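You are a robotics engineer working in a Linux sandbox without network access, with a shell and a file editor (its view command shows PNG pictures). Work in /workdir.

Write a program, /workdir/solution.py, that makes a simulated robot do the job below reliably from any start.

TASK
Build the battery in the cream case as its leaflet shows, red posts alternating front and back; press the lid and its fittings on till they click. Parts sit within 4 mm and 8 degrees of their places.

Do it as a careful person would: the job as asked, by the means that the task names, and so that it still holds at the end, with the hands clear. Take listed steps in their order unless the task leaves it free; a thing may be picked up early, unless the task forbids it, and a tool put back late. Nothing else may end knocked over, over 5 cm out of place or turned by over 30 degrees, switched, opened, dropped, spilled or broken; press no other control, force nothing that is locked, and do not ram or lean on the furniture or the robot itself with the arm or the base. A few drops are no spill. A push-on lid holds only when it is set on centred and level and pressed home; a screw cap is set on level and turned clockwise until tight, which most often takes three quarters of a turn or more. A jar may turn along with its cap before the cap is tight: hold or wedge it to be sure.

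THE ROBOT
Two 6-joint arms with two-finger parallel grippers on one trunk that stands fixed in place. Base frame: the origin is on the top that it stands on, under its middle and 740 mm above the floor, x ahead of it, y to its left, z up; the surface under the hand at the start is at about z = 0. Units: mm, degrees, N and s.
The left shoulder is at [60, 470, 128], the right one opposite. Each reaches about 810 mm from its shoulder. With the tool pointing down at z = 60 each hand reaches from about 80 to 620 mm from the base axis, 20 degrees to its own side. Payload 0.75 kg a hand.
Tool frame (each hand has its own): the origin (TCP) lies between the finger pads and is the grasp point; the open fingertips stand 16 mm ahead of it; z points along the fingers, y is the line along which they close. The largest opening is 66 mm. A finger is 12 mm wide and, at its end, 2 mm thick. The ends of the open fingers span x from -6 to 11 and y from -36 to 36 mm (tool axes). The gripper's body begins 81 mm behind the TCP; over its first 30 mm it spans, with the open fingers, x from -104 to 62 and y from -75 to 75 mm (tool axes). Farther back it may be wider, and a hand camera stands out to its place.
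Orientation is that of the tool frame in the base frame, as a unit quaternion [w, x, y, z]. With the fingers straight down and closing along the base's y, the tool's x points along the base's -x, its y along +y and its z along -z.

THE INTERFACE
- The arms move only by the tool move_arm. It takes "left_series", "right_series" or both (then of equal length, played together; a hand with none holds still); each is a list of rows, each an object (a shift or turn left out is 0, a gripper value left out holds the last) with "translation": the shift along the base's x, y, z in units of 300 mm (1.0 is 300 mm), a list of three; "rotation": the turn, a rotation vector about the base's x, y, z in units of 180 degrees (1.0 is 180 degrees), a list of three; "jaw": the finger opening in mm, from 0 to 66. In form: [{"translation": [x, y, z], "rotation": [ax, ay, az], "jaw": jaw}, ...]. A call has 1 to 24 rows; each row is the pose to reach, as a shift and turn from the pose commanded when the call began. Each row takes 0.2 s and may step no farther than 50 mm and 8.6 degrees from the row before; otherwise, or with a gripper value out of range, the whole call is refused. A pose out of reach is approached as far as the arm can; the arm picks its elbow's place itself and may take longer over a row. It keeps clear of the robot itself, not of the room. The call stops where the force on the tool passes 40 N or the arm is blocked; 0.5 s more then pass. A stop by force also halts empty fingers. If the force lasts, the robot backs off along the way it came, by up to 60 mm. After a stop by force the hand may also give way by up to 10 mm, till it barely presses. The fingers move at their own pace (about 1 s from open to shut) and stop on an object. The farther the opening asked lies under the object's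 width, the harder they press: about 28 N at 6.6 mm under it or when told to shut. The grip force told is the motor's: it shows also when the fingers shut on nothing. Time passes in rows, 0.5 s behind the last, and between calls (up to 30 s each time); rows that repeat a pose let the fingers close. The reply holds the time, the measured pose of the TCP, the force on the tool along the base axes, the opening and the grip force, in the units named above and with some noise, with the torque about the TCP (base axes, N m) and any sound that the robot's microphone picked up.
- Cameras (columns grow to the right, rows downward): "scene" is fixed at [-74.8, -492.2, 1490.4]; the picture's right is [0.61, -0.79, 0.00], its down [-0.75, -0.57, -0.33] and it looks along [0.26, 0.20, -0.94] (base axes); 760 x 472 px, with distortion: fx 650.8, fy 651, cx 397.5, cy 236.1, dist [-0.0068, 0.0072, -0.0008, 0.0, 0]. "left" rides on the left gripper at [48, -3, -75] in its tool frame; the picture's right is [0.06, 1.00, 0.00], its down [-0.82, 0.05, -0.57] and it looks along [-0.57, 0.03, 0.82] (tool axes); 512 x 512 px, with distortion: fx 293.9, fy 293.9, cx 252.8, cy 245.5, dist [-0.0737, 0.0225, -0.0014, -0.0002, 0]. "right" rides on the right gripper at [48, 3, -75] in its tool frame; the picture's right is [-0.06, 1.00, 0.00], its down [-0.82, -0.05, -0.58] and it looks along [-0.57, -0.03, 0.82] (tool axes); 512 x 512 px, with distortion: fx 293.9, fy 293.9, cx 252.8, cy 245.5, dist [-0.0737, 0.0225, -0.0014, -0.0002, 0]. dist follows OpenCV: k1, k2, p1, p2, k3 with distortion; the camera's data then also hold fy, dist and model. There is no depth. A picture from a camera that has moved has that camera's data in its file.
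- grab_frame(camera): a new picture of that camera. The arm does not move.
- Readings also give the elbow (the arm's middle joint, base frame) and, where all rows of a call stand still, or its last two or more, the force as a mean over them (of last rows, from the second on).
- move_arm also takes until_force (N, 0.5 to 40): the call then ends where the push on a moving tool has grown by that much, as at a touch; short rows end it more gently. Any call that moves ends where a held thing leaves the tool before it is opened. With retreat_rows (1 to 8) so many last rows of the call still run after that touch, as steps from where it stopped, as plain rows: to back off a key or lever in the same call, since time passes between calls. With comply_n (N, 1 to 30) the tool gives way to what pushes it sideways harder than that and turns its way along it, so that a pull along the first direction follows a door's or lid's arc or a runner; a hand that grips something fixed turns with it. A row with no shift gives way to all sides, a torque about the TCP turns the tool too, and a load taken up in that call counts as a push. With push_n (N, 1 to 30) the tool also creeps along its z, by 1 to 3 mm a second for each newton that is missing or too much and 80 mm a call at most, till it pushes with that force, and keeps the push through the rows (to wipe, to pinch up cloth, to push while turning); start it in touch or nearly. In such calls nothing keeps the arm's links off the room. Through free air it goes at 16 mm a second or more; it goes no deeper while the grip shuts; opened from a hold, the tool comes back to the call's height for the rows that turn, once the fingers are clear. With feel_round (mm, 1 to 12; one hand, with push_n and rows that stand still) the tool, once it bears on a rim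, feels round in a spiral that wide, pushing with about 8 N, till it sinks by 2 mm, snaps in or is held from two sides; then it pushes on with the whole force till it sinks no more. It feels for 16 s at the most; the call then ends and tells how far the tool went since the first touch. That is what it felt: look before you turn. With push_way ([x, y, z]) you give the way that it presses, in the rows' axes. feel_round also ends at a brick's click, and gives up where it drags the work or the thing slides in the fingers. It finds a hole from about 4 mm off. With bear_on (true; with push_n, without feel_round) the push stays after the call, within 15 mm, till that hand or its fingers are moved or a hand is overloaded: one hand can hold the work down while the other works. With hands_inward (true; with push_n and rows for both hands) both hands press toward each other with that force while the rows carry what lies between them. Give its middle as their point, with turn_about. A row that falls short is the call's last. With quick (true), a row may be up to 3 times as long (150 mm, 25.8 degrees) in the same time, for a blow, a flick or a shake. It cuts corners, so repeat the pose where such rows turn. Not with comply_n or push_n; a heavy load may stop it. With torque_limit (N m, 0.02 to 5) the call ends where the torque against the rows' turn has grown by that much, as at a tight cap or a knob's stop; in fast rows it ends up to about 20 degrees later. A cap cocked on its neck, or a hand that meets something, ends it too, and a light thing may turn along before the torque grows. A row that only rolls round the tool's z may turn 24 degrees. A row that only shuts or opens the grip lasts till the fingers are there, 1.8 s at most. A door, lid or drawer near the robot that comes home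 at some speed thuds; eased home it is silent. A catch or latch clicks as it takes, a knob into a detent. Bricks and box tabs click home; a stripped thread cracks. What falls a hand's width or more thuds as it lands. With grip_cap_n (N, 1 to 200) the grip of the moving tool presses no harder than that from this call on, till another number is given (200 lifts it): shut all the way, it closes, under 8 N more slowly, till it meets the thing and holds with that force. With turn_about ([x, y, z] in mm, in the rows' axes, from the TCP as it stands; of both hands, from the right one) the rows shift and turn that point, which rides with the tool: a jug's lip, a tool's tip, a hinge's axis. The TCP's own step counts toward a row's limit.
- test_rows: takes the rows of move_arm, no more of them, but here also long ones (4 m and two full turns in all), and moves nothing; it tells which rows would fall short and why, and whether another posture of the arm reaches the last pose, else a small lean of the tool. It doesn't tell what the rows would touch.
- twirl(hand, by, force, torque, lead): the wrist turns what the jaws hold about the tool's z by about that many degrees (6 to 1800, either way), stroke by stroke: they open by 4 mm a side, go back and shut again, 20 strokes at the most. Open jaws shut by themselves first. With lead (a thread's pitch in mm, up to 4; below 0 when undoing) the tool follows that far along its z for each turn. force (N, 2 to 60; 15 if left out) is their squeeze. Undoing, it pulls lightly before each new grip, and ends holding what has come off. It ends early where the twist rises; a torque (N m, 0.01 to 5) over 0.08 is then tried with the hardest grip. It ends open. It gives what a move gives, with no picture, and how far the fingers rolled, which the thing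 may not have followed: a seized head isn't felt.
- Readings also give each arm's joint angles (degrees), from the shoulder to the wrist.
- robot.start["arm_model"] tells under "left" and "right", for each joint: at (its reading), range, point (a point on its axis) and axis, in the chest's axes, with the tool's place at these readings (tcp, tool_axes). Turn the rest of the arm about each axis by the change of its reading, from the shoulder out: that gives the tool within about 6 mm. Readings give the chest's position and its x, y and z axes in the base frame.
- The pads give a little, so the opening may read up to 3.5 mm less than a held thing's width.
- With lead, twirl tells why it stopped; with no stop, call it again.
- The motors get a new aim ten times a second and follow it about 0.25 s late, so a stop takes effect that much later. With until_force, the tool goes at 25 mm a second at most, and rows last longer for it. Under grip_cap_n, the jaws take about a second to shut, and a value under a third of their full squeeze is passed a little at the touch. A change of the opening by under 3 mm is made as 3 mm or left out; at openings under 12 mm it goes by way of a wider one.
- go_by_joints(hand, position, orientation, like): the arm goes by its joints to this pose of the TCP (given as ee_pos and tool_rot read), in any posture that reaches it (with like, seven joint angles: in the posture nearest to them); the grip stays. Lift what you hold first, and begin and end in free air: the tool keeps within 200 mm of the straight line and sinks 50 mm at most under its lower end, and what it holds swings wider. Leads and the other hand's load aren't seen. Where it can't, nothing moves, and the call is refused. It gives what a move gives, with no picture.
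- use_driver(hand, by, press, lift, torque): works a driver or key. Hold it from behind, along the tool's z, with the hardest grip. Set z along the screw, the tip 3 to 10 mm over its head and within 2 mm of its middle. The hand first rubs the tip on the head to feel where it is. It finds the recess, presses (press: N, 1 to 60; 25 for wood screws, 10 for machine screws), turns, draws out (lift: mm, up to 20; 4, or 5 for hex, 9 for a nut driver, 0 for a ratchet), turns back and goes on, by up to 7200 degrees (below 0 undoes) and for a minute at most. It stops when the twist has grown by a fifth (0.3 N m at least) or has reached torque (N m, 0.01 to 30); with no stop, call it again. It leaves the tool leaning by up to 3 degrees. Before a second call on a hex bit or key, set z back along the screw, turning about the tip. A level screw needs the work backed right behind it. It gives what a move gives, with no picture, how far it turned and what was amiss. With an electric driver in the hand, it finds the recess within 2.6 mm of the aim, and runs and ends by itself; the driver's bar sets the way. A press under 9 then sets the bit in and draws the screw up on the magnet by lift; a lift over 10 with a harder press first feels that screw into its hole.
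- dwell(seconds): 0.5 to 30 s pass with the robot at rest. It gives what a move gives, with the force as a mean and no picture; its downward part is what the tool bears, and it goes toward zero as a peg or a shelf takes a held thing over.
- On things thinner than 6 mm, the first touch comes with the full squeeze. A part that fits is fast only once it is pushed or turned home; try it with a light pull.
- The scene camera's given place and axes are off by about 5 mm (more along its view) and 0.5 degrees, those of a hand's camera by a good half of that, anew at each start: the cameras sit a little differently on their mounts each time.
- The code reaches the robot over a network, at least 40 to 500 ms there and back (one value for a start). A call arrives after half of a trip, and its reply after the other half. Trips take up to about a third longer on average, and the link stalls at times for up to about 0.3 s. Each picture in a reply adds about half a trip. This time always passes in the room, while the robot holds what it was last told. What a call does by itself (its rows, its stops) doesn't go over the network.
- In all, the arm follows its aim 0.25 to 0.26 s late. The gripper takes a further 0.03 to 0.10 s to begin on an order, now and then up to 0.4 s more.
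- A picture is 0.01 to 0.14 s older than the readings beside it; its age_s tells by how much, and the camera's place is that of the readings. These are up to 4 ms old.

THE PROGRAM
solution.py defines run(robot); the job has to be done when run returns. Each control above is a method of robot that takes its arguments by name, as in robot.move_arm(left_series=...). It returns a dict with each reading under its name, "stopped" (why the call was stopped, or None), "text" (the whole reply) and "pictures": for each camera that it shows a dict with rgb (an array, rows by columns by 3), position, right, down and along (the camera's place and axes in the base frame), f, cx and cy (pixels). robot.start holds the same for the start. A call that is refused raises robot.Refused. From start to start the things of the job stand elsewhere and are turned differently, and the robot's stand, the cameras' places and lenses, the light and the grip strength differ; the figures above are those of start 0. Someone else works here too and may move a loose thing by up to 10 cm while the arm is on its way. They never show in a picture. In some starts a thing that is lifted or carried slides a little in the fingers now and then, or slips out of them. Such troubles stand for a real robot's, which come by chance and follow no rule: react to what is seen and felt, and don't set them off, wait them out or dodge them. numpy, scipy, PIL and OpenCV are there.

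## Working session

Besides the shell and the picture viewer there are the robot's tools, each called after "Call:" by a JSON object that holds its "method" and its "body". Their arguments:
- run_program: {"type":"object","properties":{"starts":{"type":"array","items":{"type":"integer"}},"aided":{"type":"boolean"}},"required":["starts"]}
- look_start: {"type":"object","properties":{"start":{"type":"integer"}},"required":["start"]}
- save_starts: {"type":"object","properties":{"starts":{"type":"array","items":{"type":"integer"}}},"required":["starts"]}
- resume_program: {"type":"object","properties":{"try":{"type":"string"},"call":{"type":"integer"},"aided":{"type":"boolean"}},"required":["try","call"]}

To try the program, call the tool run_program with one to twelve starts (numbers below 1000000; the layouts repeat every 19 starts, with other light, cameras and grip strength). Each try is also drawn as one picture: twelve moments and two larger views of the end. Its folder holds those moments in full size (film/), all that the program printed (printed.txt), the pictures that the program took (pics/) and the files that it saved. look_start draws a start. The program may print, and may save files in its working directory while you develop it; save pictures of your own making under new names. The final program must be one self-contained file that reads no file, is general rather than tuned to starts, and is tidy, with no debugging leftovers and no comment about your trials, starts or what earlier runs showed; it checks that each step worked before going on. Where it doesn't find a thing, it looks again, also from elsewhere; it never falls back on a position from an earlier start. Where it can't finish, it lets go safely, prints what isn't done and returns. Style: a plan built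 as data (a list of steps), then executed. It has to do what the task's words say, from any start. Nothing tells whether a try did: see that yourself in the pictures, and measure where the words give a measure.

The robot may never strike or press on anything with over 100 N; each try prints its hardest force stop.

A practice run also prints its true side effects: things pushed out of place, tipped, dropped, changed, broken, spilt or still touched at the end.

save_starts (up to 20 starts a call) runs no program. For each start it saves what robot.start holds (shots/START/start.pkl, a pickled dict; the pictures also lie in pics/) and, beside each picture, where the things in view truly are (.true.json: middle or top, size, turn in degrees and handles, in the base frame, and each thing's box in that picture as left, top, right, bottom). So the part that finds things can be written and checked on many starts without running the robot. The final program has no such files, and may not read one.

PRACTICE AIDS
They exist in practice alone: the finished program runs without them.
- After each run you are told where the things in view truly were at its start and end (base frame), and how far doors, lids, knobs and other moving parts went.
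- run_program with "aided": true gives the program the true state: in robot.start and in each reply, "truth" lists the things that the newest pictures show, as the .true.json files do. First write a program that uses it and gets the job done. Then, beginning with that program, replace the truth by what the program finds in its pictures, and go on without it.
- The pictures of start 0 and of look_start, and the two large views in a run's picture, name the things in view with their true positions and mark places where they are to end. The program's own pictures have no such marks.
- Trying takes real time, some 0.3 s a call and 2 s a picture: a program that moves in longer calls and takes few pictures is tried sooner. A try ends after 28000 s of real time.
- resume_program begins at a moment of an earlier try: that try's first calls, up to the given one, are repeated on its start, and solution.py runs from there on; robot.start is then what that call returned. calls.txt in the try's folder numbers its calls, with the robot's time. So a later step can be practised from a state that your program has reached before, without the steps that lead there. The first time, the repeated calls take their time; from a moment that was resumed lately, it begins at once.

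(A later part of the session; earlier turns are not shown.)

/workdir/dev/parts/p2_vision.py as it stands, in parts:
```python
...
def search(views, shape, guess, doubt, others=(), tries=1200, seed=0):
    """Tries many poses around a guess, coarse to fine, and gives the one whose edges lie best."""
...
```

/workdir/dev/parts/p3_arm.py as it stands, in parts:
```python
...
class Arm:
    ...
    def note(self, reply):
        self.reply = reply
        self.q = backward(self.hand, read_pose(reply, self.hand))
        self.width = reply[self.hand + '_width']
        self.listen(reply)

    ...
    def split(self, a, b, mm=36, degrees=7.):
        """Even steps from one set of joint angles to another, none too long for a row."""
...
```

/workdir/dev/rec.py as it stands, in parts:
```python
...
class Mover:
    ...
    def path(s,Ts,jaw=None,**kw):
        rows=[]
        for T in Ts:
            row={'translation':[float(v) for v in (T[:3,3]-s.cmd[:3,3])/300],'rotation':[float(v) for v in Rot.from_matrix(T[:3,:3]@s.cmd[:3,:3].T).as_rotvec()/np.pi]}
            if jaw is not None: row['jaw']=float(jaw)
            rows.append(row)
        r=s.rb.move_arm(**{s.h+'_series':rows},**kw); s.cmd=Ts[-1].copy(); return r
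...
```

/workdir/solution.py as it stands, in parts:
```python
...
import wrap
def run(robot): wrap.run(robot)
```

```bash
cd /workdir/dev/parts; cat p8*.py p9*.py
```

```text
# ---------------------------------------------------------------- looking round

SIGHT = np.array([-np.sin(.19), 0, np.cos(.19)])  # in the tool's frame, the middle of the view past the fingers
LOOK_HEIGHT = 185


class Scout(Hands):
    """Finds the case, calibrates the arms on it and finds the loose parts."""

    def __init__(self, bench):
        super().__init__(bench)
        self.mats, self.rounds = {}, 0

    def viewpoint(self, arm, point, distance, R):
        """The tool's pose, with the axes R, from which its camera has a point in the clear; None where it is unsafe."""
        T = pose(R, point - R @ (distance * SIGHT + arm.model.eye[:3, 3]))
        if strain(arm, T) < 1.2 and apply(T, OPEN_HAND[:, :3])[:, 2].min() > LOOK_HEIGHT - 16:
            if room(OPEN_HAND, T, self.bench.fixtures).min() > 19:
                return T
        return None

    def look_from(self, arm, T):
        self.travel(arm, T, 66)
        return arm.look()

    def survey_poses(self, arm, near=None):
        """Poses that show an arm's half of the bench, or what is near a point, in rows that fan out from its
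        shoulder. The rows lie otherwise in each round."""
        poses, azimuths = [], range(-18, 110, 20) if arm.hand == 'right' else range(-30, -100, -22)
        for i, azimuth in enumerate(np.array(azimuths) + (7 * self.rounds + 10) % 20 - 10):
            for radius, lean in ((215, -24), (290, -6), (375, 2), (450, 14), (520, 28))[::(-1) ** i]:
                x, y, _ = SHOULDER[arm.hand] + rz(np.radians(azimuth)) @ (radius, 0, 0)
                T = pose(pointing(azimuth, lean), (x, y, 225))
                if strain(arm, T) < 2 and room(OPEN_HAND, T, self.bench.fixtures).min() > 19:
                    if near is None or np.linalg.norm((apply(T, (0, 0, 200)) - near)[:2]) < 210:
                        poses.append(T)
        return poses

    def seek_case(self):
        """Looks over the middle of the bench, then everywhere, till a picture shows the open case."""
        arm, case = self.bench.right, self.bench.case
        for T in [pose(pointing(55, -4), (235, -215, 290))] + sorted(self.survey_poses(arm), key=lambda T: abs(T[1, 3] + 200) + abs(T[0, 3] - 230)):
            fit = find_case(self.look_from(arm, T))
            if fit.score > .68:
                return self.bench.put(case, place(*apply(fit.T, (0, 0, 92))[:2], 0, yaw_of(fit.T)))
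        raise Trouble('the case is not to be seen')

    def telling_poses(self, arm, distances, count):
        """The poses from which the case tells most about an arm's errors, in a short round."""
        options, T = [], self.bench.case.T
        for yaw, lean, roll, distance in itertools.product(range(-165 + 11 * self.rounds % 30, 180, 30), (-18, 0, 20, 40, 55), (-22, 0, 22), distances):
            tool = self.viewpoint(arm, apply(T, (0, 0, 92)), distance, pointing(yaw, lean) @ rx(np.radians(roll)))
            if tool is not None:
                J = np.c_[arm.model.sensitivity(arm.model.joints(tool), T), -np.eye(6)[:, [0, 1, 5]]]
                options.append((tool, J, spread(.3 * (distance / 200) ** 2, .15 * distance / 200)))
        covariance, chosen = np.diag(np.r_[np.zeros(42), 25, 25, .01]), []
        covariance[:42, :42] = arm.model.covariance
        while options and len(chosen) < count:
            tool, J, noise = options.pop(int(np.argmax([np.linalg.slogdet(J @ covariance @ J.T + noise)[1] - np.linalg.slogdet(noise)[1]
                                                        for _, J, noise in options])))
            covariance = covariance - covariance @ J.T @ np.linalg.solve(J @ covariance @ J.T + noise, J @ covariance)
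            chosen.append(tool)
        tour, q = [], arm.q
        while chosen:
            tour.append(chosen.pop(int(np.argmin([abs(arm.model.joints(tool) - q).max() for tool in chosen]))))
            q = arm.model.joints(tour[-1])
        return tour

    def calibrate(self, arm, doubt, distances, count):
        """Fits an arm's errors to many views of the case, and gives those views; none where they disagree."""
        case, guess, sightings, views, agreed = self.bench.case, self.bench.case.T, {}, [], set()
        arm.model.forget()
        prior = arm.model.errors, arm.model.covariance

        def sight(view):
            view.T = arm.model.tool(view.q) @ arm.model.eye
            fit = sight_case(view, case.T)
            if fit.score < .6 or fit.count < 100:
                return agreed
            fit = refine([view], case.shape, fit.T, carried(spread(20, 10), place(z=92)), widths=(1, 1))
            seen = inv(view.T) @ fit.T
            sightings[view] = view.q, seen, .3 * fit.covariance + carried(spread(.2, .05), inv(seen))
            case.T, misfits = arm.model.solve(prior, sightings.values(), guess, doubt)
            note('  sighting', round(fit.score, 2), misfits.round(0))
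            return {view for view, misfit in zip(sightings, misfits) if misfit < 150}

        for T in self.telling_poses(arm, distances, count):
            views.append(self.look_from(arm, T))
            agreed = sight(views[-1])
            if len(views) > 5 and agreed.isdisjoint(views[-4:]):
                break
        for view in views:
            if view not in agreed:
                agreed = sight(view)
        if len(agreed) < .65 * count:
            arm.model.forget()
            self.rounds += 1
            return []
        return views

    def case_stayed(self):
        """Whether the case is where it was; if not, it is found anew."""
        before = self.bench.case.T
        self.seek_case()
        return min(np.linalg.norm(apply(inv(before) @ self.bench.case.T @ place(yaw=turn), (80, 0, 0)) - (80, 0, 0)) for turn in (0, 180)) < 3

    def read_label(self, views):
        """Turns the case's frame so that its label is at the front, if need be after a look at both long sides."""
        arm, case = self.bench.right, self.bench.case
        for side in (-1, 1):
            if abs(label_side(views, case.T)) < .3:
                face, outward = apply(case.T, (0, 41 * side, 55)), side * case.T[:3, 1]
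                tools = [self.viewpoint(arm, face, distance, pointing(yaw, lean))
                         for yaw in range(-180, 180, 20) for lean in (-30, -15, 0, 15, 30) for distance in (250, 320)]
                tools = sorted((T for T in tools if T is not None), key=lambda T: outward @ T[:3, :3] @ SIGHT)
                views = views + [self.look_from(arm, T) for T in tools[:4:3]]
        note('label', label_side(views, case.T))
        if label_side(views, case.T) < 0:
            case.T = case.T @ place(yaw=180)

    def prepare(self):
        bench, left, right = self.bench, self.bench.left, self.bench.right
        for arm in (left, right):
            arm.anchor(HOME[arm.hand])
        views = {}
        for _ in range(4):
            if not views.get(right):
                self.seek_case()
                views[right] = self.calibrate(right, spread((30, 30, .01), (.01, .01, 15)), (190, 250), 12)
            if views[right]:
                views[left] = self.calibrate(left, spread(.05, .02), (250, 320, 400, 480), 10)
                views[left] += [self.look_from(left, T) for T in self.survey_poses(left) if views[left]]
                if not self.case_stayed():
                    views[right] = views[left] = []
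                if views[left]:
                    break
        else:
            raise Trouble('the arms could not be calibrated on the case')
        views = views[right] + views[left] + [self.look_from(right, T) for T in self.survey_poses(right)]
        for view in views:
            model = (left if view.hand == 'left' else right).model
            view.T = model.tool(view.q) @ model.eye
        self.mats = {hand: mat_colour([view for view in views if view.hand == hand]) for hand in SHOULDER}
        self.read_label(views)
        self.take_stock(views, True)

    def look_round(self, near=None):
        """Takes stock anew near a point, or of the whole bench."""
        self.rounds += 1
        arms = [self.bench.left] * bool(near is None or near[1] > 0) + [self.bench.right]
        views = [self.look_from(arm, T) for arm in arms for T in self.survey_poses(arm, near)]
        self.take_stock(views, near is None)

    def find_lost(self):
        """Looks for what is lost: where it last was, then all over the bench."""
        for part in self.bench.loose():
            if part.lost and part.T is not None:
                self.look_round(part.T[:3, 3])
        for _ in range(2):
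            if any(part.lost for part in self.bench.loose()):
                self.look_round()

    def take_stock(self, views, whole):
        """Checks the loose parts that these pictures show, and looks in them for those that are lost."""
        bench, chart = self.bench, Chart(views, self.mats)
        if whole:
            bench.measure(chart)
        for part in bench.known():
            showing = chart.best_views(KINDS[part.kind], part.T, within=520)
            if part.on is None and len(showing) > 2:
                fit = bench.fit(part, part.T, showing, 2)
                if fit.score > .4:
                    bench.put(part, fit.T)
                elif fit.count > 60:
                    note('stock: lost', part.kind, fit.score, fit.count)
                    bench.lose(part)
        for fallen in (False, True):
            for name, kind in KINDS.items():
                missing = [part for part in bench.loose(name) if part.lost]
                if missing:
                    self.find(chart, missing, kind.falls if fallen else [np.eye(4)])
        if whole:
            bench.measure(chart)

    def find(self, chart, missing, rests):
        """Gives lost parts of one kind the places where the chart and the pictures' edges agree on such a part."""
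        bench, kind = self.bench, KINDS[missing[0].kind]
        free = ~chart.covered(bench.obstacles(), 2) & (chart.floor[..., 1] < bench.tape + 150 * (kind is KINDS['pack']))
        options = heapq.merge(*(chart.candidates(kind, rest, free) for rest in rests), key=lambda option: -option[0])
        for merit, T in itertools.islice(options, 2 * len(missing) + 14):
            part, views, last = missing[0], chart.best_views(kind, T), missing[0].T
            if part.kind == 'case' and T[:3, 0] @ last[:3, 0] < 0:
                T = T @ place(yaw=180)
            if views and not bench.is_taken(part.kind, T):
                bench.put(part, T)
                fit = bench.fit(part, T, views, 6, .58)
                bench.lose(part)
                part.T = last
                note('   find', part.kind, round(merit, 2), round(fit.score, 2), fit.count, tw(fit.T))
                if fit.score * min(fit.count / 150, 1) + .35 * merit > .68 and not bench.is_taken(part.kind, fit.T):
                    bench.put(missing.pop(0), fit.T)
                    free &= ~chart.covered([part.solid], 2)
                    if not missing:
                        return


# ---------------------------------------------------------------- the job

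class Step:
    """One part to fit: its seat on the case or lid, how far it slides in and its play there. One that clicks
    rests a little above its seat before, and has spots on its top where it may be pressed."""

    def __init__(self, name, kind, on, seat, depth, play, rests=0., press_at=()):
        self.name, self.kind, self.on, self.seat = name, kind, on, seat
        self.depth, self.play, self.rests, self.press_at = depth, play, rests, press_at


PLAN = (
    [Step('pack in cell %d' % (i + 1), 'pack', 'case', place(CELL_X[i], 0, 5, 180 * (i % 2)), 87, 1.1) for i in (0, 2, 4, 1, 3, 5)]
    + [Step('link from cell %d to %d' % (i + 1, i + 2), 'link', 'case', place(CELL_X[i] + 14, POST_Y * (-1) ** i, 93), 16, 1.6)
       for i in (0, 2, 4, 1, 3)]
    + [Step('pillar on cell %d' % (i + 1), 'pillar', 'case', place(CELL_X[i], -POST_Y, 93), 16, 1.6) for i in (0, 5)]
    + [Step('lid', 'lid', 'case', place(0, 0, 88), 22, 1.1, 3.4, [(x, 5, 39) for x in (0, -56, 56)]),
       Step('charge eye', 'eye', 'lid', place(14, -26, 29), 8, 1., 5.7, [(0, 0, 20)])]
    + [Step('vent strip at the %s end' % end, 'strip', 'lid', place(x, 9, 31), 8, 1., 1.5, [(x, 0, 20) for x in (0, -26, 26)])
       for end, x in (('+', -42), ('-', 42))]
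    + [Step(kind, kind, 'lid', place(x, -POST_Y, 27), 20, 1.2, 3, [(0, 0, 23)]) for kind, x in (('red cap', -70), ('black cap', 70))]
)


class NoPlan(Trouble):
    """There is no way to go on with things as they are known."""


class Fitter(Scout):
    """Carries out the steps of the plan."""

    def see_base(self, base, view):
        """Finds the case or the lid anew in a picture that shows only a part of it. True where it was found."""
        others = self.bench.neighbours(base.T, [view], base)
        fit = refine([view], base.shape, base.T, spread((1.2, 1.2, .5), (.15, .15, .4)), others)
        if fit.count > 25 and fit.score < .62:
            wider = locate([view], base.shape, base.T, spread((5, 5, .5), (.15, .15, 2.5)), others, good=.65)
            fit = wider if wider.score > fit.score + .05 else fit
        note('  base %.2f %d' % (fit.score, fit.count), tw(inv(base.T) @ fit.T))
        if fit.count > 25 and fit.score > .45:
            self.bench.put(self.bench.case, fit.T @ inv(base.seat) if base.on else fit.T)
            return fit.count > 60
        return False

    def fetch(self, step):
        """Takes a part for this step into the right hand, if need be after moving it or its neighbour to a better spot."""
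        for _ in range(4):
            parts = sorted((part for part in self.bench.loose(step.kind) if not part.lost),
                           key=lambda part: len(part.tried) + np.linalg.norm(part.middle - SHOULDER['right']) / 500)
            if not parts:
                raise NoPlan('no %s is to be found' % step.kind)
            for part in parts:
                plan = self.plan_for_seat(part, step)
                if plan:
                    note('  direct', tw(part.T), round(plan.cost, 1), round(tilt_of(plan.hold)))
                    return self.pick(part, plan)
            relay = next(filter(None, (planner(part, step) for planner in (self.plan_relay, self.plan_clearing) for part in parts)), None)
            if relay is None:
                break
            part, plan, landing = relay
            note('  relay', part.kind, tw(part.T), plan.arm.hand, plan.grip.width, round(tilt_of(plan.hold)), tw(landing))
            self.pick(part, plan)
            self.set_down(landing)
        raise NoPlan('no %s can be gripped where it lies' % step.kind)

    def bring(self, arm, step):
        """Carries the held part over its seat; where it hides all of what it goes on, looks at that from beside it."""
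        base, part = self.bench.base(step), self.held
        seatings = self.seatings(arm, part, self.in_hand, arm.width, step)
        if not seatings:
            raise Trouble('the %s cannot be seated as it is held' % part.kind)
        seat = seatings[0][1]

        def above(aside=0):
            T = shifted(base.T @ place(y=aside) @ seat @ inv(self.in_hand), z=step.depth + 25)
            return self.raised(arm, T, self.travel_height(part.kind, self.in_hand))
        beside = [aside for aside in (115, -115) if np.isfinite(self.stance(arm, above(aside), arm.width, self.bench.obstacles(part)))]
        for aside in beside + [0] if step.kind == 'lid' else [0] + beside:
            self.travel(arm, above(aside))
            view = arm.look(2)
            self.see_held(arm, view)
            if self.see_base(base, view):
                if aside:
                    self.travel(arm, above())
                return seat
        self.bench.lose(self.bench.case)
        raise Trouble('the case is not where it was')

    def height(self, arm, step, seat):
        """How far the held part is above its seat."""
        return (inv(self.bench.base(step).T @ seat) @ arm.tool @ self.in_hand)[2, 3]

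    def enter(self, arm, step, seat):
        """Lines the held part up just above its seat and lets it in; where it lands on a rim, tries again."""
        base, gap = self.bench.base(step), 4.5
        arm.line(shifted(base.T @ seat @ inv(self.in_hand), z=step.depth + 8), 15)
        for attempt in range(14):
            view = arm.look(2)
            f1 = self.see_held(arm, view)
            self.see_base(base, view)
            mouth, foot = base.T @ shifted(seat, z=step.depth), self.in_hand[:3, 3]
            note('  see %.2f' % f1.score, tw(inv(mouth) @ self.held.T))
            within = step.play * (.5 if attempt % 10 < 5 else .7)
            if arm.correct(mouth @ inv(self.in_hand), foot, gap, within, .45 if step.kind in ('pack', 'lid') else 1.):
                shoulder = np.eye(6)[1] / arm.radius(foot)
                for push in (6.5 + self.height(arm, step, seat) - step.depth, 4):
                    arm.nudge(shoulder * push, free=False)
                    note('  sunk %.1f' % (step.depth - self.height(arm, step, seat)), arm.reply['right_wrist_force'])
                    if step.depth - self.height(arm, step, seat) > min(3.5, step.depth / 6):
                        return
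                for _ in range(4):
                    low = step.depth + gap - self.height(arm, step, seat)
                    if low > 1:
                        arm.nudge(-shoulder * (low + 1), free=False)
        raise Trouble('the %s does not go in' % step.kind)

    def lower(self, arm, step, seat):
        """Lets the part down into its seat. True where it got there, or as near as it does before it clicks."""
        base = self.bench.base(step)
        for _ in range(2):
            arm.line(shifted(base.T @ seat @ inv(self.in_hand), z=-2), 12, free=False)
            f1 = self.see_held(arm, arm.look(2), 1.5, 1.5)
            note('  lowered %.2f' % f1.score, tw(inv(base.T @ seat) @ self.held.T), arm.reply['right_wrist_force'], arm.reply['stopped'])
            if self.height(arm, step, seat) < step.rests + 2.2:
                return True
        return False

    def press_with_fingertips(self, arm, part, step):
        """Presses a fitting home from above with the shut fingers."""
        obstacles, tips = self.bench.obstacles(part), np.array([2.7, 0, 16])
        for spot in step.press_at:
            point = apply(part.T, spot)
            tools = [pose(R, point - R @ tips) for R in (pointing(yaw_of(part.T) + yaw, lean) for yaw in range(0, 360, 90) for lean in (0, 12, -12))]
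            T = min(tools, key=lambda T: self.stance(arm, T, 0, obstacles) + (tilt_of(T) - 180) ** 2 / 400 + .1 * abs(arm.model.joints(T)[5] - arm.q[5]))
            self.travel(arm, self.raised(arm, T, self.travel_height()), 0)
            arm.line(shifted(T, z=step.rests + 6), 15)
            arm.settle(shifted(T, z=step.rests + 6), tips)
            arm.line(shifted(T, z=step.rests - 1), 6, free=False)
            arm.press(tips)
            self.rise(arm)
            if arm.clicked:
                return

    def inspect(self, arm, part):
        """Looks, from here and if need be from elsewhere, where the case has got to. True where the part is seen on it."""
        bench, kind, views = self.bench, KINDS[part.kind], []
        tools = [self.viewpoint(arm, apply(part.T, 2 * kind.middle), 215, pointing(yaw, lean)) for yaw in range(-180, 180, 30) for lean in (-15, 0, 15)]
        tools = sorted((T for T in tools if T is not None), key=lambda T: abs(arm.model.joints(T) - arm.q).max())
        for T in tools[:1] + tools[5::6][:2]:
            views.append(self.look_from(arm, T))
            found = self.see_base(bench.lid if bench.lid.on else bench.case, views[-1])
            doubt = spread((1.2, 1.2, 1.5), (.7, .7, .01 if kind.round else 1.5))
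            fit = refine(views, part.shape, part.T, doubt, bench.neighbours(part.T, views, part))
            note('  inspect %.2f %d' % (fit.score, fit.count), tw(inv(part.T) @ fit.T))
            if found and fit.score > .42:
                return True
        return fit.score > .28

    def fit(self, step):
        bench, arm, base = self.bench, self.bench.right, self.bench.base(step)
        self.fetch(step)
        part, seat, arm.clicked = self.held, self.bring(arm, step), False
        for _ in range(3):
            self.enter(arm, step, seat)
            if self.lower(arm, step, seat):
                break
        else:
            raise Trouble('the %s jams' % step.kind)
        if step.press_at and not arm.clicked:
            arm.press(self.in_hand[:3, 3])
        self.release(arm, arm.width + 9)
        part.on, part.seat = base, seat
        bench.put(base, base.T)
        seen = self.inspect(arm, part)
        if seen and step.press_at and not arm.clicked:
            self.press_with_fingertips(arm, part, step)
            seen = self.inspect(arm, part)
        if not (arm.clicked if step.press_at else seen):
            part.on, part.lost = None, not seen
            raise Trouble('the %s does not sit home' % step.kind)

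    def recover(self, afresh):
        """Frees the hands and finds what has gone astray; afresh, it looks over the whole bench."""
        if self.held:
            self.put_back()
        for arm in (self.bench.right, self.bench.left):
            self.rise(arm)
        if afresh:
            self.look_round()
        self.find_lost()

    def carry_out(self, step):
        troubles = []
        while len(troubles) < 7 and sum(isinstance(trouble, NoPlan) for trouble in troubles) < 2:
            try:
                if troubles:
                    self.recover(isinstance(troubles[-1], NoPlan))
                return self.fit(step)
            except (Trouble, self.bench.right.robot.Refused) as error:
                troubles.append(error)
                note('TROUBLE', step.name, error)
        raise Trouble(troubles[-1])

    def clear_hands(self):
        for action in [self.put_back] * bool(self.held) + [lambda: self.park(self.bench.right), lambda: self.park(self.bench.left)]:
            try:
                action()
            except (Trouble, self.bench.right.robot.Refused) as error:
                print('While clearing the hands:', error)


def run(robot):
    fitter, steps = Fitter(Bench(robot, [step.kind for step in PLAN])), list(PLAN)
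    try:
        fitter.prepare()
        fitter.find_lost()
        while steps:
            fitter.carry_out(steps[0])
            steps.pop(0)
    except (Trouble, robot.Refused) as error:
        print('Stopped: %s. Not done: %s.' % (error, ', '.join(step.name for step in steps)))
    fitter.clear_hands()
    if not steps:
        print('The battery is built.')
```

```bash
cd /workdir/dev; cat wrap.py rec.py lab.py ed.py; echo ------; cat st.py tr.py f5.py i2.py show.py
```

```text
"""dev wrapper: records, checkpoints"""
import lab,pickle,time,traceback,os,numpy as np
from lab import Rec,note,tw
def instrument():
    S={}
    import signal
    def boom(*a): raise Exception('cpu guard')
    try: signal.signal(signal.SIGPROF,boom); signal.setitimer(signal.ITIMER_PROF,500)
    except Exception as e: note('no timer',e)
    look=lab.Arm.look; vf=open('views.pkl','wb')
    def look2(self,margin=4):
        v=look(self,margin); F=S.get('F')
        parts=[(p.kind,p.T,p.lost,p.on is not None,p is F.held) for p in F.bench.parts] if F else []
        if F and F.held: parts=[(k,F.plan.arm.tool@F.in_hand if h else T,l,o,h) for k,T,l,o,h in parts]
        pickle.dump((Rec.now.n,self.hand,v.T,self.model.eye,self.width,margin,parts),vf); vf.flush(); return v
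    lab.Arm.look=look2
    init=lab.Fitter.__init__
    def init2(self,b): init(self,b); S['F']=self
    lab.Fitter.__init__=init2
    co=lab.Fitter.carry_out
    def co2(self,step,*a,**k):
        i=lab.PLAN.index(step); S['F']=self
        pickle.dump((Rec.now.n,self),open('ck%02d.pkl'%i,'wb'))
        note('STEP',i,step.name,'cpu %.0f'%time.process_time()); return co(self,step,*a,**k)
    lab.Fitter.carry_out=co2
    return S
def run(robot):
    rb=Rec(robot); S=instrument()
    try: lab.run(rb)
    except Exception: note(traceback.format_exc()); print(traceback.format_exc()[-600:])
    note('END cpu %.0f'%time.process_time())
    if 'F' in S: pickle.dump((rb.n,S['F']),open('ckend.pkl','wb'))
    robot.grab_frame(camera='scene')
def resume(robot,run,i,last=99):
    rb=Rec(robot); S=instrument(); n,F=pickle.load(open('/workdir/runs/%s/ck%02d.pkl'%(run,i),'rb')); rb.n=n; S['F']=F
    F.bench.left.robot=F.bench.right.robot=rb
    try:
        for step in lab.PLAN[i:last+1]: F.carry_out(step)
    except Exception: note(traceback.format_exc()); print(traceback.format_exc()[-600:])
    note('END'); robot.grab_frame(camera='scene')
import pickle,time,numpy as np
from kin import *
class Abort(Exception): pass
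class Rec:
    now=None; calls=2200; wall=3300
    def __init__(s,robot,verbose=True):
        s.r=robot; s.start=robot.start; s.Refused=robot.Refused; s.f=open('log.pkl','wb'); s.n=0; s.last=robot.start; s.v=verbose
        s.k=0; s.t0=time.time(); s.b=open('rgb.bin','wb'); s.dump('start',{},robot.start); Rec.now=s
    def dump(s,name,kw,r):
        r=dict(r); P={}
        for c,p in r.get('pictures',{}).items():
            P[c]=dict(p,rgb=(s.b.tell(),p['rgb'].shape)); s.b.write(np.ascontiguousarray(p['rgb'],np.uint8).tobytes()); s.b.flush()
        r['pictures']=P; pickle.dump((name,kw,r),s.f); s.f.flush()
    def __getstate__(s): return {}
    def __setstate__(s,d): pass
    def __getattr__(s,name):
        if name.startswith('__'): raise AttributeError(name)
        def f(**kw):
            s.k+=1
            if s.k>Rec.calls or time.time()-s.t0>Rec.wall: raise Abort('guard')
            r=getattr(s.r,name)(**kw); s.n+=1
            if 'time' in r: s.last=r
            s.dump(name,kw,r)
            return r
        return f
def load(path):
    out=[]
    with open(path,'rb') as f:
        while True:
            try: out.append(pickle.load(f))
            except (EOFError,pickle.UnpicklingError): break
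    import os
    b=os.path.dirname(path)+'/rgb.bin'
    if os.path.exists(b):
        M=np.memmap(b,np.uint8,'r')
        for n,k,r in out:
            for p in r.get('pictures',{}).values():
                o,sh=p['rgb']; p['rgb']=np.asarray(M[o:o+int(np.prod(sh))]).reshape(sh)
    return out
class Mover:
    def __init__(s,rb,h): s.rb=rb; s.h=h; s.cmd=Tof(rb.start,h)
    def joints(s,T):
        r=s.rb.go_by_joints(hand=s.h,position=[float(v) for v in T[:3,3]],orientation=quat(T[:3,:3])); s.cmd=T.copy(); return r
    def path(s,Ts,jaw=None,**kw):
        rows=[]
        for T in Ts:
            row={'translation':[float(v) for v in (T[:3,3]-s.cmd[:3,3])/300],'rotation':[float(v) for v in Rot.from_matrix(T[:3,:3]@s.cmd[:3,:3].T).as_rotvec()/np.pi]}
            if jaw is not None: row['jaw']=float(jaw)
            rows.append(row)
        r=s.rb.move_arm(**{s.h+'_series':rows},**kw); s.cmd=Ts[-1].copy(); return r
    def line(s,T,step=45,hold=0,**kw):
        A=s.cmd; rv=Rot.from_matrix(T[:3,:3]@A[:3,:3].T).as_rotvec(); d=T[:3,3]-A[:3,3]
        n=max(1,int(np.ceil(max(np.linalg.norm(d)/step,np.degrees(np.linalg.norm(rv))/8.4))))
        Ts=[pose(Rot.from_rotvec(rv*i/n).as_matrix()@A[:3,:3],A[:3,3]+d*i/n) for i in range(1,n+1)]+[T]*hold
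        for i in range(0,len(Ts),24):
            r=s.path(Ts[i:i+24],**kw)
            if r['stopped']: break
        return r
import os,sys; os.environ['OPENBLAS_NUM_THREADS']='1'
sys.path.insert(0,'/workdir/dev')
import glob as _g, pickle, time
for _f in sorted(_g.glob('/workdir/dev/parts/p*.py')): exec(compile(open(_f).read(),_f,'exec'))
np.set_printoptions(precision=2,suppress=True,linewidth=170)
from rec import Rec,load
from zoom import *
def known(arm,s):
    c,W=pickle.load(open('/workdir/dev/g5.pkl','rb'))[s,arm.hand]; arm.model.adopt(c.x.copy()); return W
def draw(view,items,k=2,pad=15,crop=True,others=()):
    O=[outline(view,sh,T,[o for o in list(items)+list(others) if o[1] is not T]) for sh,T in items]; uv=np.vstack([o[1] for o in O])
    rgb=view.rgb.clip(0,255).astype(np.uint8)
    if len(uv)==0: return rgb
    lo=np.maximum(uv.min(0)-pad,0).astype(int) if crop else np.zeros(2,int); hi=np.minimum(uv.max(0)+pad,view.size).astype(int) if crop else view.size
    im=cv2.resize(rgb[lo[1]:hi[1],lo[0]:hi[0]],None,fx=k,fy=k,interpolation=cv2.INTER_CUBIC)
    for P,uv,n,hue in O:
        if len(P)==0: continue
        off,w=nearest_steps(view,uv,n,hue,1)
        for u,o,ww in zip(uv,off,w):
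            p=((u-lo+.5)*k-.5)*16; cv2.circle(im,(int(p[0]),int(p[1])),16,(0,255,0) if ww>0 and abs(o)<1 else (255,0,255),-1,cv2.LINE_AA,4)
    return im
def tw(T): v=untwist(T); return np.r_[v[:3],np.degrees(v[3:])]
def logviews(path,s,h='right'):
    L=load(path); m=Calibration(h,L[0][2]); c,W=pickle.load(open('/workdir/dev/g5.pkl','rb'))[s,h]; m.adopt(c.x); out=[]; last=L[0][2]
    for n,k,r in L:
        if 'time' in r: last=r
        if n=='grab_frame' and k['camera']==h:
            p=r['pictures'][h]; q=backward(h,camera_pose(p)@inv(m.mount)); v=View(p,m.tool(q)@m.eye); v.mask_fingers(m.eye,last[h+'_width'],4); v.q=q; v.tool=m.tool(q); v.truth=r.get('truth'); out.append(v)
    return out,W,m
_nf=[None]
def note(*a):
    if _nf[0] is None: _nf[0]=open("notes.txt" if "runs" in os.getcwd() else "/tmp/notes.txt","w")
    print(*(['%4d %4.0f'%(Rec.now.n,Rec.now.last['time'])] if Rec.now else []),*a,file=_nf[0],flush=True)
def sub(f,a,b):
    f='/workdir/dev/parts/'+[x for x in __import__('os').listdir('/workdir/dev/parts') if x.startswith(f)][0]
    s=open(f).read(); assert s.count(a)==1,(f,s.count(a),a); open(f,'w').write(s.replace(a,b))
------
import sys,glob,re,collections,numpy as np
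its=collections.defaultdict(list); miss=collections.defaultdict(list); hit=collections.defaultdict(list); T=collections.defaultdict(list); low=collections.defaultdict(list)
for f in sorted(glob.glob('/workdir/runs/%s_start*/notes.txt'%sys.argv[1])):
    kind=None; n=0; last=None; t0=None; sunk=0
    for l in open(f):
        w=l.replace('[',' ').replace(']',' ').split()
        if len(w)<3: continue
        if w[2] in('STEP','END'):
            if kind: its[kind].append(n); T[kind].append(float(w[1])-t0)
            kind=w[4] if w[2]=='STEP' else None; n=0; t0=float(w[1]); kind={'red':'cap','black':'cap'}.get(kind,kind)
        if w[2]=='see':
            if sunk: miss[kind].append(last[:2])
            n+=1; last=[float(x) for x in w[4:10]]; sunk=0
        if w[2]=='sunk': sunk=1
        if w[2]=='lowered':
            if sunk: hit[kind].append(last[:2])
            sunk=0; low[kind].append([float(x) for x in w[4:10]])
for k in its: print(k,'iters',sorted(its[k]),'t %.0f'%np.median(T[k]),'hits',len(hit[k]),'miss',miss[k]); print('    lowered |xy|',np.round(np.percentile(np.hypot(*np.array(low[k])[:,:2].T),[50,90,100]),1),'z',np.round(np.percentile(np.array(low[k])[:,2],[0,50,90,100]),1))
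"""tr.py RUN a b name...: truth changes"""
from lab import *
L=load('/workdir/runs/'+sys.argv[1]+'/log.pkl'); a,b=int(sys.argv[2]),int(sys.argv[3]); seen=set(); off=int(os.environ.get('OFF',0))
for i,(n,k,r) in enumerate(L):
    i+=off
    if r.get('heard') and a<=i<b: print(i,'HEARD',r['heard'])
    if r.get('stopped') and a<=i<b: print(i,'STOP',r['stopped'][:90])
    for t in r.get('truth',[]):
        key=(t['name'],tuple(t['centre']),t['yaw'],t['tilt'],tuple(t['foot_top_z']))
        if key not in seen and a<=i<b and (len(sys.argv)<5 or any(w in t['name'] for w in sys.argv[4:])): print(i,*key)
        seen.add(key)
from lab import *
L=load('/workdir/runs/'+sys.argv[1]+'/log.pkl'); a,b=int(sys.argv[2]),int(sys.argv[3]); h=sys.argv[4] if len(sys.argv)>4 else 'right'
off=int(os.environ.get('OFF',0))
for i,(n,k,r) in enumerate(L):
    i+=off
    if a<=i<b and 'time' in r and h+'_ee_pos' in r:
        rows=k.get(h+'_series',[]); c=[t for t in r.get('truth',[]) if 'case' in t['name']]
        print(i,n[:4],len(rows),(np.array(rows[-1]['translation'])*300).round(1) if rows else '',r[h+'_ee_pos'],np.delete(r[h+'_joint angles'],2),r[h+'_wrist_force'],r[h+'_width'],r['stopped'] or '',r.get('heard',''),'OOR' if 'out of reach' in r['text'] else '',(c[0]['centre'][:2],c[0]['yaw']) if c else '')
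from lab import *
# reconstruct commanded joint aims from the rows
def aims(run,h='right'):
    L=load('/workdir/runs/'+run+'/log.pkl'); C=None; out=[]; q=None
    for i,(n,k,r) in enumerate(L):
        if n=='go_by_joints' and k['hand']==h:
            w,x,y,z=k['orientation']; C=pose(Rotation.from_quat([x,y,z,w]).as_matrix(),k['position']); q=backward(h,read_pose(r,h))
        if n=='move_arm' and h+'_series' in k and C is not None:
            Ts=[pose(Rotation.from_rotvec(np.array(w['rotation'])*np.pi).as_matrix()@C[:3,:3],C[:3,3]+300*np.array(w['translation'])) for w in k[h+'_series']]
            q1=backward(h,read_pose(r,h)); out.append((i,np.degrees(q),np.degrees([backward(h,T) for T in [C]+Ts]),np.degrees(q1),r[h+'_width'],r[h+'_wrist_force'])); q=q1; C=Ts[-1]
            if r['stopped']: C=None
    return out
if __name__=='__main__':
  for run,a,b in (('019_start7',145,176),('019_start12',268,297),('019_start1',368,396)):
    print(run)
    for i,q0,A,q1,w,f in aims(run):
        if a<=i<b: print(i,'q2 %.2f>%.2f aim-q %.2f>%.2f |'%(q0[1],q1[1],A[0,1]-q0[1],A[-1,1]-q1[1]),'q3 %.2f %+.2f'%(q0[2],q1[2]-q0[2]),'aims',(A[:,2]-q0[2]).round(2),'lag %.2f'%(A[-1,2]-q1[2]),'| q5 %+.2f aim %+.2f'%(q1[4]-q0[4],A[-1,4]-q0[4]))
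"""show.py RUN call call ... : pictures with the believed parts drawn"""
from lab import *
from rec import load as _l
def views(run):
    L=load('/workdir/runs/'+run+'/log.pkl'); R=load('/workdir/runs/'+run+'/views.pkl') if 0 else []
    with open('/workdir/runs/'+run+'/views.pkl','rb') as f:
        while True:
            try: R.append(pickle.load(f))
            except Exception: break
    first=[i for i,(n,k,r) in enumerate(L) if n=='grab_frame' and k['camera']!='scene'][0]; off=R[0][0]-first; out={}
    for n,h,T,eye,w,m,parts in R:
        r=L[n-off][2]; p=r['pictures'][h]; v=View(p,T); v.mask_fingers(eye,w,m); v.hand=h; v.parts=parts; v.truth=r.get('truth'); v.eye=eye; v.picture=p; out[n]=v
    return out
if __name__=='__main__':
    V=views(sys.argv[1]); ims=[]; k=float(os.environ.get('K',1)); plain=os.environ.get('PLAIN')
    for c in map(int,sys.argv[2:]):
        n=min(V,key=lambda n:abs(n-c)); v=V[n]
        items=[(KINDS[kd].shape,T) for kd,T,lost,on,held in v.parts if T is not None and not lost and np.linalg.norm(T[:3,3]-v.T[:3,3])<420]
        im=draw(v,items,k,crop=False) if items and not plain else cv2.resize(np.array(v.rgb),None,fx=k,fy=k)
        im=np.ascontiguousarray(im); cv2.putText(im,str(n),(5,20),0,.7,(255,0,0),2); ims.append(im)
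    per=int(os.environ.get('PER',3)); save(vcat([hcat(ims[i:i+per]) for i in range(0,len(ims),per)]))
```

```bash
cd /workdir/dev; cat > build.py <<'EOF'
"""build.py [dev]: writes /workdir/solution.py (final form), or the dev wrapper"""
import sys,glob,re,ast
if len(sys.argv)>1 and sys.argv[1]=='dev':
    open('/workdir/solution.py','w').write("import sys\nsys.path.insert(0,'/workdir/dev')\nimport wrap\ndef run(robot):\n    "+(sys.argv[2] if len(sys.argv)>2 else 'wrap.run(robot)')+"\n"); sys.exit()
src=''.join(open(f).read() for f in sorted(glob.glob('/workdir/dev/parts/p*.py')))
out=[l for l in src.split('\n') if not re.match(r'\s*note\(',l) and not l.rstrip().endswith('#dev')]
src='\n'.join(out).replace('f1 = ','')
ast.parse(src); assert not re.search(r'(?<![.\w])note\(',src.replace('def note(','')) and 'tw(' not in src
open('/workdir/final.py','w').write(src)
if len(sys.argv)==1: open('/workdir/solution.py','w').write(src)
print(len(out),'lines')
EOF
python3 build.py keep; python3 -m pyflakes ../final.py 2>&1 | head; cat ../solution.py; echo; grep -n "TROUBLE\|STEP" ../runs/019_start14/notes.txt | cut -c1-150
```

```text
1914 lines
python3.13: No module named pyflakes
import sys; sys.path.insert(0,'/workdir/dev')
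import wrap
def run(robot): wrap.run(robot)

68: 209  259 STEP 0 pack in cell 1 cpu 56
82: 236  303 STEP 1 pack in cell 3 cpu 57
88: 255  326 TROUBLE pack in cell 3 the case is not where it was
129: 348  430 TROUBLE pack in cell 3 the pack does not go in
165: 402  480 TROUBLE pack in cell 3 the pack does not go in
201: 463  552 TROUBLE pack in cell 3 the pack does not go in
209: 493  589 TROUBLE pack in cell 3 the pack is not where it was
236: 538  646 STEP 2 pack in cell 5 cpu 79
261: 599  715 STEP 3 pack in cell 2 cpu 83
280: 654  781 STEP 4 pack in cell 4 cpu 87
305: 714  855 STEP 5 pack in cell 6 cpu 91
306: 714  855 TROUBLE pack in cell 6 no pack can be gripped where it lies
307: 794  919 TROUBLE pack in cell 6 no pack can be gripped where it lies
```

```bash
cd /workdir/dev; python3 tr.py 019_start14 200 700 case | awk 'NR%1==0' | cut -c1-160 | head -70
```

```text
231 empty battery case (257.0, -98.0, 46.0) -93.0 0 (0.0, 92.0)
334 STOP stopped in row 5 (right hand): the force on the tool passed its limit at 40 N (the reading
338 STOP stopped in row 5 (right hand): the force on the tool passed its limit at 40 N (the reading
348 STOP stopped in row 5 (right hand): the force on the tool passed its limit at 40 N (the reading
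390 STOP stopped in row 5 (right hand): the force on the tool passed its limit at 40 N (the reading
447 STOP stopped in row 5 (right hand): the force on the tool passed its limit at 40 N (the reading
455 empty battery case (256.0, -98.0, 46.0) -93.0 0 (0.0, 92.0)
459 STOP stopped in row 5 (right hand): the force on the tool passed its limit at 40 N (the reading
468 empty battery case (229.0, -90.0, 46.0) -78.0 0 (0.0, 92.0)
469 empty battery case (223.0, -94.0, 46.0) -74.0 0 (0.0, 92.0)
472 STOP stopped in row 4 (right hand): the force on the tool passed its limit at 43 N (the reading
472 empty battery case (223.0, -95.0, 46.0) -74.0 0 (0.0, 92.0)
474 empty battery case (239.0, -91.0, 46.0) -66.0 0 (0.0, 92.0)
475 empty battery case (241.0, -90.0, 46.0) -65.0 0 (0.0, 92.0)
```

```bash
cd /workdir/dev; sed -n 82,236p ../runs/019_start14/notes.txt | cut -c1-130 | awk 'NR<30 || NR>95'; python3 f5.py 019_start14 326 350 | cut -c1-200
```

```text
 236  303 STEP 1 pack in cell 3 cpu 57
 236  303   direct [178.07  78.46  -0.14   0.39   0.46  93.68] 1.1 160
 239  305 confirm pack 0.74 175 [-0.7  -2.09 -0.18 -0.13  0.25 -0.03]
 241  306 confirm pack 0.74 348 [-0.02  0.08 -0.5   0.02  0.07  0.01]
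 249  315 confirm pack 0.72 172 [-0.29  0.15  0.93 -0.11 -0.04 -0.  ]
 255  326   base 0.91 60 [-0.09  0.39  0.15 -0.01 -0.   -0.03]
 255  326 TROUBLE pack in cell 3 the case is not where it was
 264  339 confirm pack 0.66 174 [-0.52 -0.17  0.31 -0.05 -0.78 -0.1 ]
 282  354    find case 0.27 0.65 1813 [266.21 -48.36   0.02   0.02  -0.09 -94.12]
 282  354   relay pack [442.11   2.48  -0.84  -0.25  -0.11 -87.43] left 52 160 [ 168.  -56.    0.   -0.   -0. -120.]
 286  365 confirm pack 0.54 161 [-2.41 -1.99  0.27 -0.2   0.79 -0.05]
 288  367 confirm pack 0.53 304 [ 0.03 -0.51 -0.93 -0.42 -0.05  0.06]
 293  373 confirm pack 0.56 173 [ 0.91  0.07  0.36  0.04 -0.68 -0.2 ]
 304  385 confirm pack 0.53 137 [-3.   -1.77 -0.83 -1.72  1.18  0.29]
 304  385   direct [ 168.71  -53.64   -0.52   -0.08    2.45 -119.18] 0.3 170
 308  393 confirm pack 0.78 174 [ 1.75  2.54  0.15  1.57 -1.29 -0.55]
 310  395 confirm pack 0.76 349 [ 0.1   0.03 -0.09  0.08  0.02 -0.02]
 314  398 confirm pack 0.73 175 [ 0.24  0.1   1.12  0.13  0.13 -0.05]
 319  403   base 0.89 106 [-0.23 -0.17  0.04  0.   -0.01 -0.07]
 321  404   base 0.86 101 [ 0.13  0.08  0.1  -0.   -0.   -0.04]
 321  404   see 0.72 [ 0.    0.47 17.45  0.43  0.21  0.26]
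 323  406   base 0.82 94 [-0.16 -0.06 -0.14  0.   -0.01  0.01]
 323  406   see 0.55 [-3.67  2.63 17.66  1.19  1.63 -1.79]
 325  408   base 0.82 76 [ 0.08 -0.21  0.09  0.    0.   -0.07]
 325  408   see 0.56 [-4.59  2.59 17.66  1.23  0.72 -0.07]
 327  410   base 0.82 72 [-0.16  0.1   0.   -0.   -0.01 -0.02]
 327  410   see 0.61 [-3.1   1.98 17.21  0.44  1.31 -0.07]
 329  412   base 0.80 66 [ 0.18 -0.04 -0.09  0.    0.01 -0.01]
 329  412   see 0.62 [-4.13  2.16 16.32  0.48  0.52 -0.26]
 440  528   base 0.52 259 [-0.24 -0.34  0.11  0.   -0.   -0.04]
 440  528   see 0.72 [-4.33  3.76 16.87  0.26  1.58 -1.03]
 442  530   base 0.51 255 [ 0.14 -0.04  0.08 -0.01  0.01  0.  ]
 442  530   see 0.70 [-4.53  3.25 15.66  0.22  0.91 -0.44]
 444  532   base 0.50 266 [ 0.13  0.04  0.03 -0.01  0.01  0.05]
 444  532   see 0.58 [-3.66  1.44 16.22 -0.35  3.37 -0.55]
 446  534   base 0.51 263 [-0.27 -0.21 -0.03 -0.    0.    0.04]
 446  534   see 0.70 [-4.19  2.74 16.65  1.14  1.73 -0.52]
 448  536   base 0.52 258 [ 0.2  -0.07  0.04 -0.    0.01  0.05]
 448  536   see 0.69 [-4.87  2.98 16.93  1.16  0.61 -1.09]
 450  538   base 0.53 252 [-0.1  -0.25  0.14  0.   -0.   -0.02]
 450  538   see 0.72 [-4.74  2.55 17.32  0.79  3.52  0.05]
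 452  540   base 0.51 268 [-0.14  0.26 -0.02 -0.01  0.01  0.01]
 452  540   see 0.70 [-4.05  2.29 16.81  0.78  1.66 -0.29]
 454  542   base 0.52 265 [ 0.01 -0.39  0.03  0.    0.01  0.  ]
 454  542   see 0.70 [-4.19  2.19 16.39  0.61  0.6  -0.7 ]
 456  544   base 0.52 251 [ 0.28  0.06 -0.06 -0.01  0.03  0.07]
 456  544   see 0.69 [-4.49  1.81 17.24  1.01  3.79  0.46]
 458  546   base 0.51 260 [-0.15 -0.15 -0.15  0.    0.02  0.03]
 458  546   see 0.71 [-4.3   1.82 16.75  0.62  1.89 -0.29]
 460  548   base 0.53 261 [ 0.29 -0.38  0.05  0.01  0.    0.06]
 460  548   see 0.69 [-4.62  2.06 16.89  0.61  0.59 -0.77]
 462  550   base 0.50 269 [-0.09  0.22 -0.01 -0.01  0.    0.03]
 462  550   see 0.62 [-2.8  -0.61 16.96 -0.67  3.18 -0.07]
 463  552 TROUBLE pack in cell 3 the pack does not go in
 467  557   anchor jump [ 0.6   0.65  3.63  0.1  -0.4  -0.  ] 556.9
 477  577   anchor jump [-5.28 -1.75  5.15  0.26 -1.21  0.34] 577.0
 478  577 confirm pack 0.54 117 [ 0.99  2.77 -4.49 -0.87 -0.11  3.78]
 478  577   direct [ 163.22  -78.46    1.04    0.09    0.73 -118.33] 0.8 170
 481  579 confirm pack 0.56 138 [ 9.25 -3.4  -0.48 -2.62 -6.48 -1.1 ]
 483  580 confirm pack 0.48 309 [ 0.18 -0.75 -0.69 -0.42 -0.08 -0.2 ]
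 493  589 confirm pack 0.38 172 [ 1.36 -1.93 -0.19 -1.16 -0.8  -2.57]
 493  589 TROUBLE pack in cell 3 the pack is not where it was
 503  602 stock: lost case 0.1562081198884423 1158
 503  602    find case 0.31 0.87 1191 [247.09 -95.06  -0.24   0.15  -0.02 -66.36]
 503  602    find pack 0.5 0.34 218 [290.38 230.4   -5.08   6.34  -0.21  98.17]
 503  602    find pack 0.56 0.42 108 [298.32 217.91  -2.03   0.79   1.77 -87.16]
 503  602    find pack 0.47 0.54 424 [ 156.16  -88.99   -0.12  -10.89   -4.02 -118.75]
 503  602   direct [181.23  76.86  -0.5    0.01   0.35  94.07] 1.5 160
 507  613 confirm pack 0.7 138 [ 0.51  0.03  0.6  -0.43 -0.52 -0.22]
 509  614 confirm pack 0.7 295 [-0.02  0.32  0.49  0.08  0.09 -0.14]
 513  618 confirm pack 0.76 158 [ 0.1  -0.13 -0.13  0.05  0.1   0.09]
 519  629   base 0.88 279 [ 0.64  0.2   0.41 -0.    0.    0.  ]
 521  630   base 0.91 303 [-0.29 -0.41 -0.27 -0.   -0.02  0.  ]
 521  630   see 0.72 [-1.14 -1.2   9.47 -0.29  0.27  0.28]
 523  632   base 0.90 301 [-0.08 -0.12  0.32 -0.    0.   -0.02]
 523  632   see 0.70 [-2.33  0.39  6.34  0.65  1.03 -0.33]
 525  634   base 0.88 304 [-0.07  0.1   0.13 -0.01 -0.    0.01]
 525  634   see 0.70 [-0.84 -1.13  4.09  0.23  0.77  0.17]
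 527  635   base 0.86 288 [ 0.04  0.02 -0.23 -0.02 -0.01  0.02]
 527  635   see 0.66 [ 0.5  -1.54  0.88  0.06  0.73 -0.11]
 529  637   base 0.87 304 [ 0.13  0.1  -0.04 -0.01  0.   -0.01]
 529  637   see 0.68 [-0.31  0.55  1.94  0.51  1.17 -0.15]
 531  638   base 0.86 304 [-0.01 -0.15  0.17 -0.01  0.03  0.01]
 531  638   see 0.64 [-0.02  0.45  5.3   0.79  1.42 -0.21]
 532  639   sunk 4.6 [-3.2, -8.4, -6.5]
 534  641   lowered 0.58 [-2.06  1.52  0.38  0.29  0.58 -0.2 ] [0.4, 0.9, 4.0] None
 538  646   base 0.92 280 [-0.15  0.04  0.15 -0.01 -0.03 -0.02]
 538  646   inspect 0.54 66 [ 0.16 -0.28  0.07  0.14 -0.02  0.76]
 538  646 STEP 2 pack in cell 5 cpu 79
326 move 5 [ 0.7 -3.7  5.1] [259.4, -27.6, 219.6] [ 62.6  14.9  73.5   7.9  77.3 -20.8] [4.7, 8.6, 15.1] 51.5    ([257.0, -98.0], -93.0)
328 move 5 [ -0.3   1.9 -16.2] [259.9, -25.7, 218.2] [ 62.5  15.2  73.3   8.1  77.  -20.9] [4.7, 7.6, 28.2] 51.6    ([257.0, -98.0], -93.0)
330 move 5 [-0.8 -4.   5.4] [259.2, -29.4, 218.4] [ 62.2  13.3  76.4   8.9  74.1 -21.6] [3.1, 5.7, 19.4] 51.5    ([257.0, -98.0], -93.0)
332 move 5 [ -0.6   0.5 -12. ] [257.1, -25.8, 219.0] [ 62.6  12.4  78.    8.7  71.4 -21.2] [4.1, 5.3, 29.8] 51.5    ([257.0, -98.0], -93.0)
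334 move 5 [  1.2  -3.2 -10.2] [257.8, -26.3, 219.0] [ 62.5  12.3  78.1   9.   71.3 -21. ] [0.3, 0.7, 5.0] 51.5 stopped in row 5 (right hand): the force on the tool passed its limit at 40 N (the readi
336 move 6 [ -0.5  -7.9 -38.1] [258.0, -26.4, 218.7] [ 62.3  12.4  78.1   9.5  71.4 -22.2] [2.6, 4.6, 30.1] 51.5    ([257.0, -98.0], -93.0)
338 move 5 [ 1.3  0.1 -5.3] [259.3, -25.4, 218.9] [ 62.   12.6  77.8  10.1  71.4 -22.1] [-0.3, -3.2, 1.2] 51.5 stopped in row 5 (right hand): the force on the tool passed its limit at 40 N (the readin
340 move 6 [  0.1  -9.1 -37.8] [259.5, -25.9, 218.7] [ 61.8  12.5  78.   10.4  71.3 -22.7] [1.9, 3.7, 29.5] 51.5    ([257.0, -98.0], -93.0)
342 move 5 [ 1.9 -0.4 -5.1] [260.2, -25.2, 219.0] [ 61.6  12.8  77.6  10.9  71.5 -23.1] [5.3, 10.6, 37.9] 51.5    ([257.0, -98.0], -93.0)
344 move 6 [-5.4  1.8  6.4] [257.2, -25.0, 219.1] [ 62.4  12.   78.8   9.6  70.2 -23. ] [3.2, 6.3, 29.7] 51.4    ([257.0, -98.0], -93.0)
346 move 5 [ 1.7 -0.4 -6. ] [257.7, -24.8, 218.9] [ 62.3  11.9  78.9   9.8  70.  -22.6] [4.2, 6.9, 37.7] 51.4    ([257.0, -98.0], -93.0)
348 move 5 [ 1.9 -0.5 -5.4] [258.3, -23.7, 219.3] [ 62.2  12.2  78.5  10.1  70.2 -22.5] [0.6, 0.6, 4.4] 51.4 stopped in row 5 (right hand): the force on the tool passed its limit at 40 N (the readings
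349 move 4 [-0.8  0.4 10. ] [257.5, -25.7, 225.2] [ 62.3  14.4  73.4   9.2  76.9 -22.5] [-5.1, -10.7, -9.5] 51.4    ([257.0, -98.0], -93.0)
```

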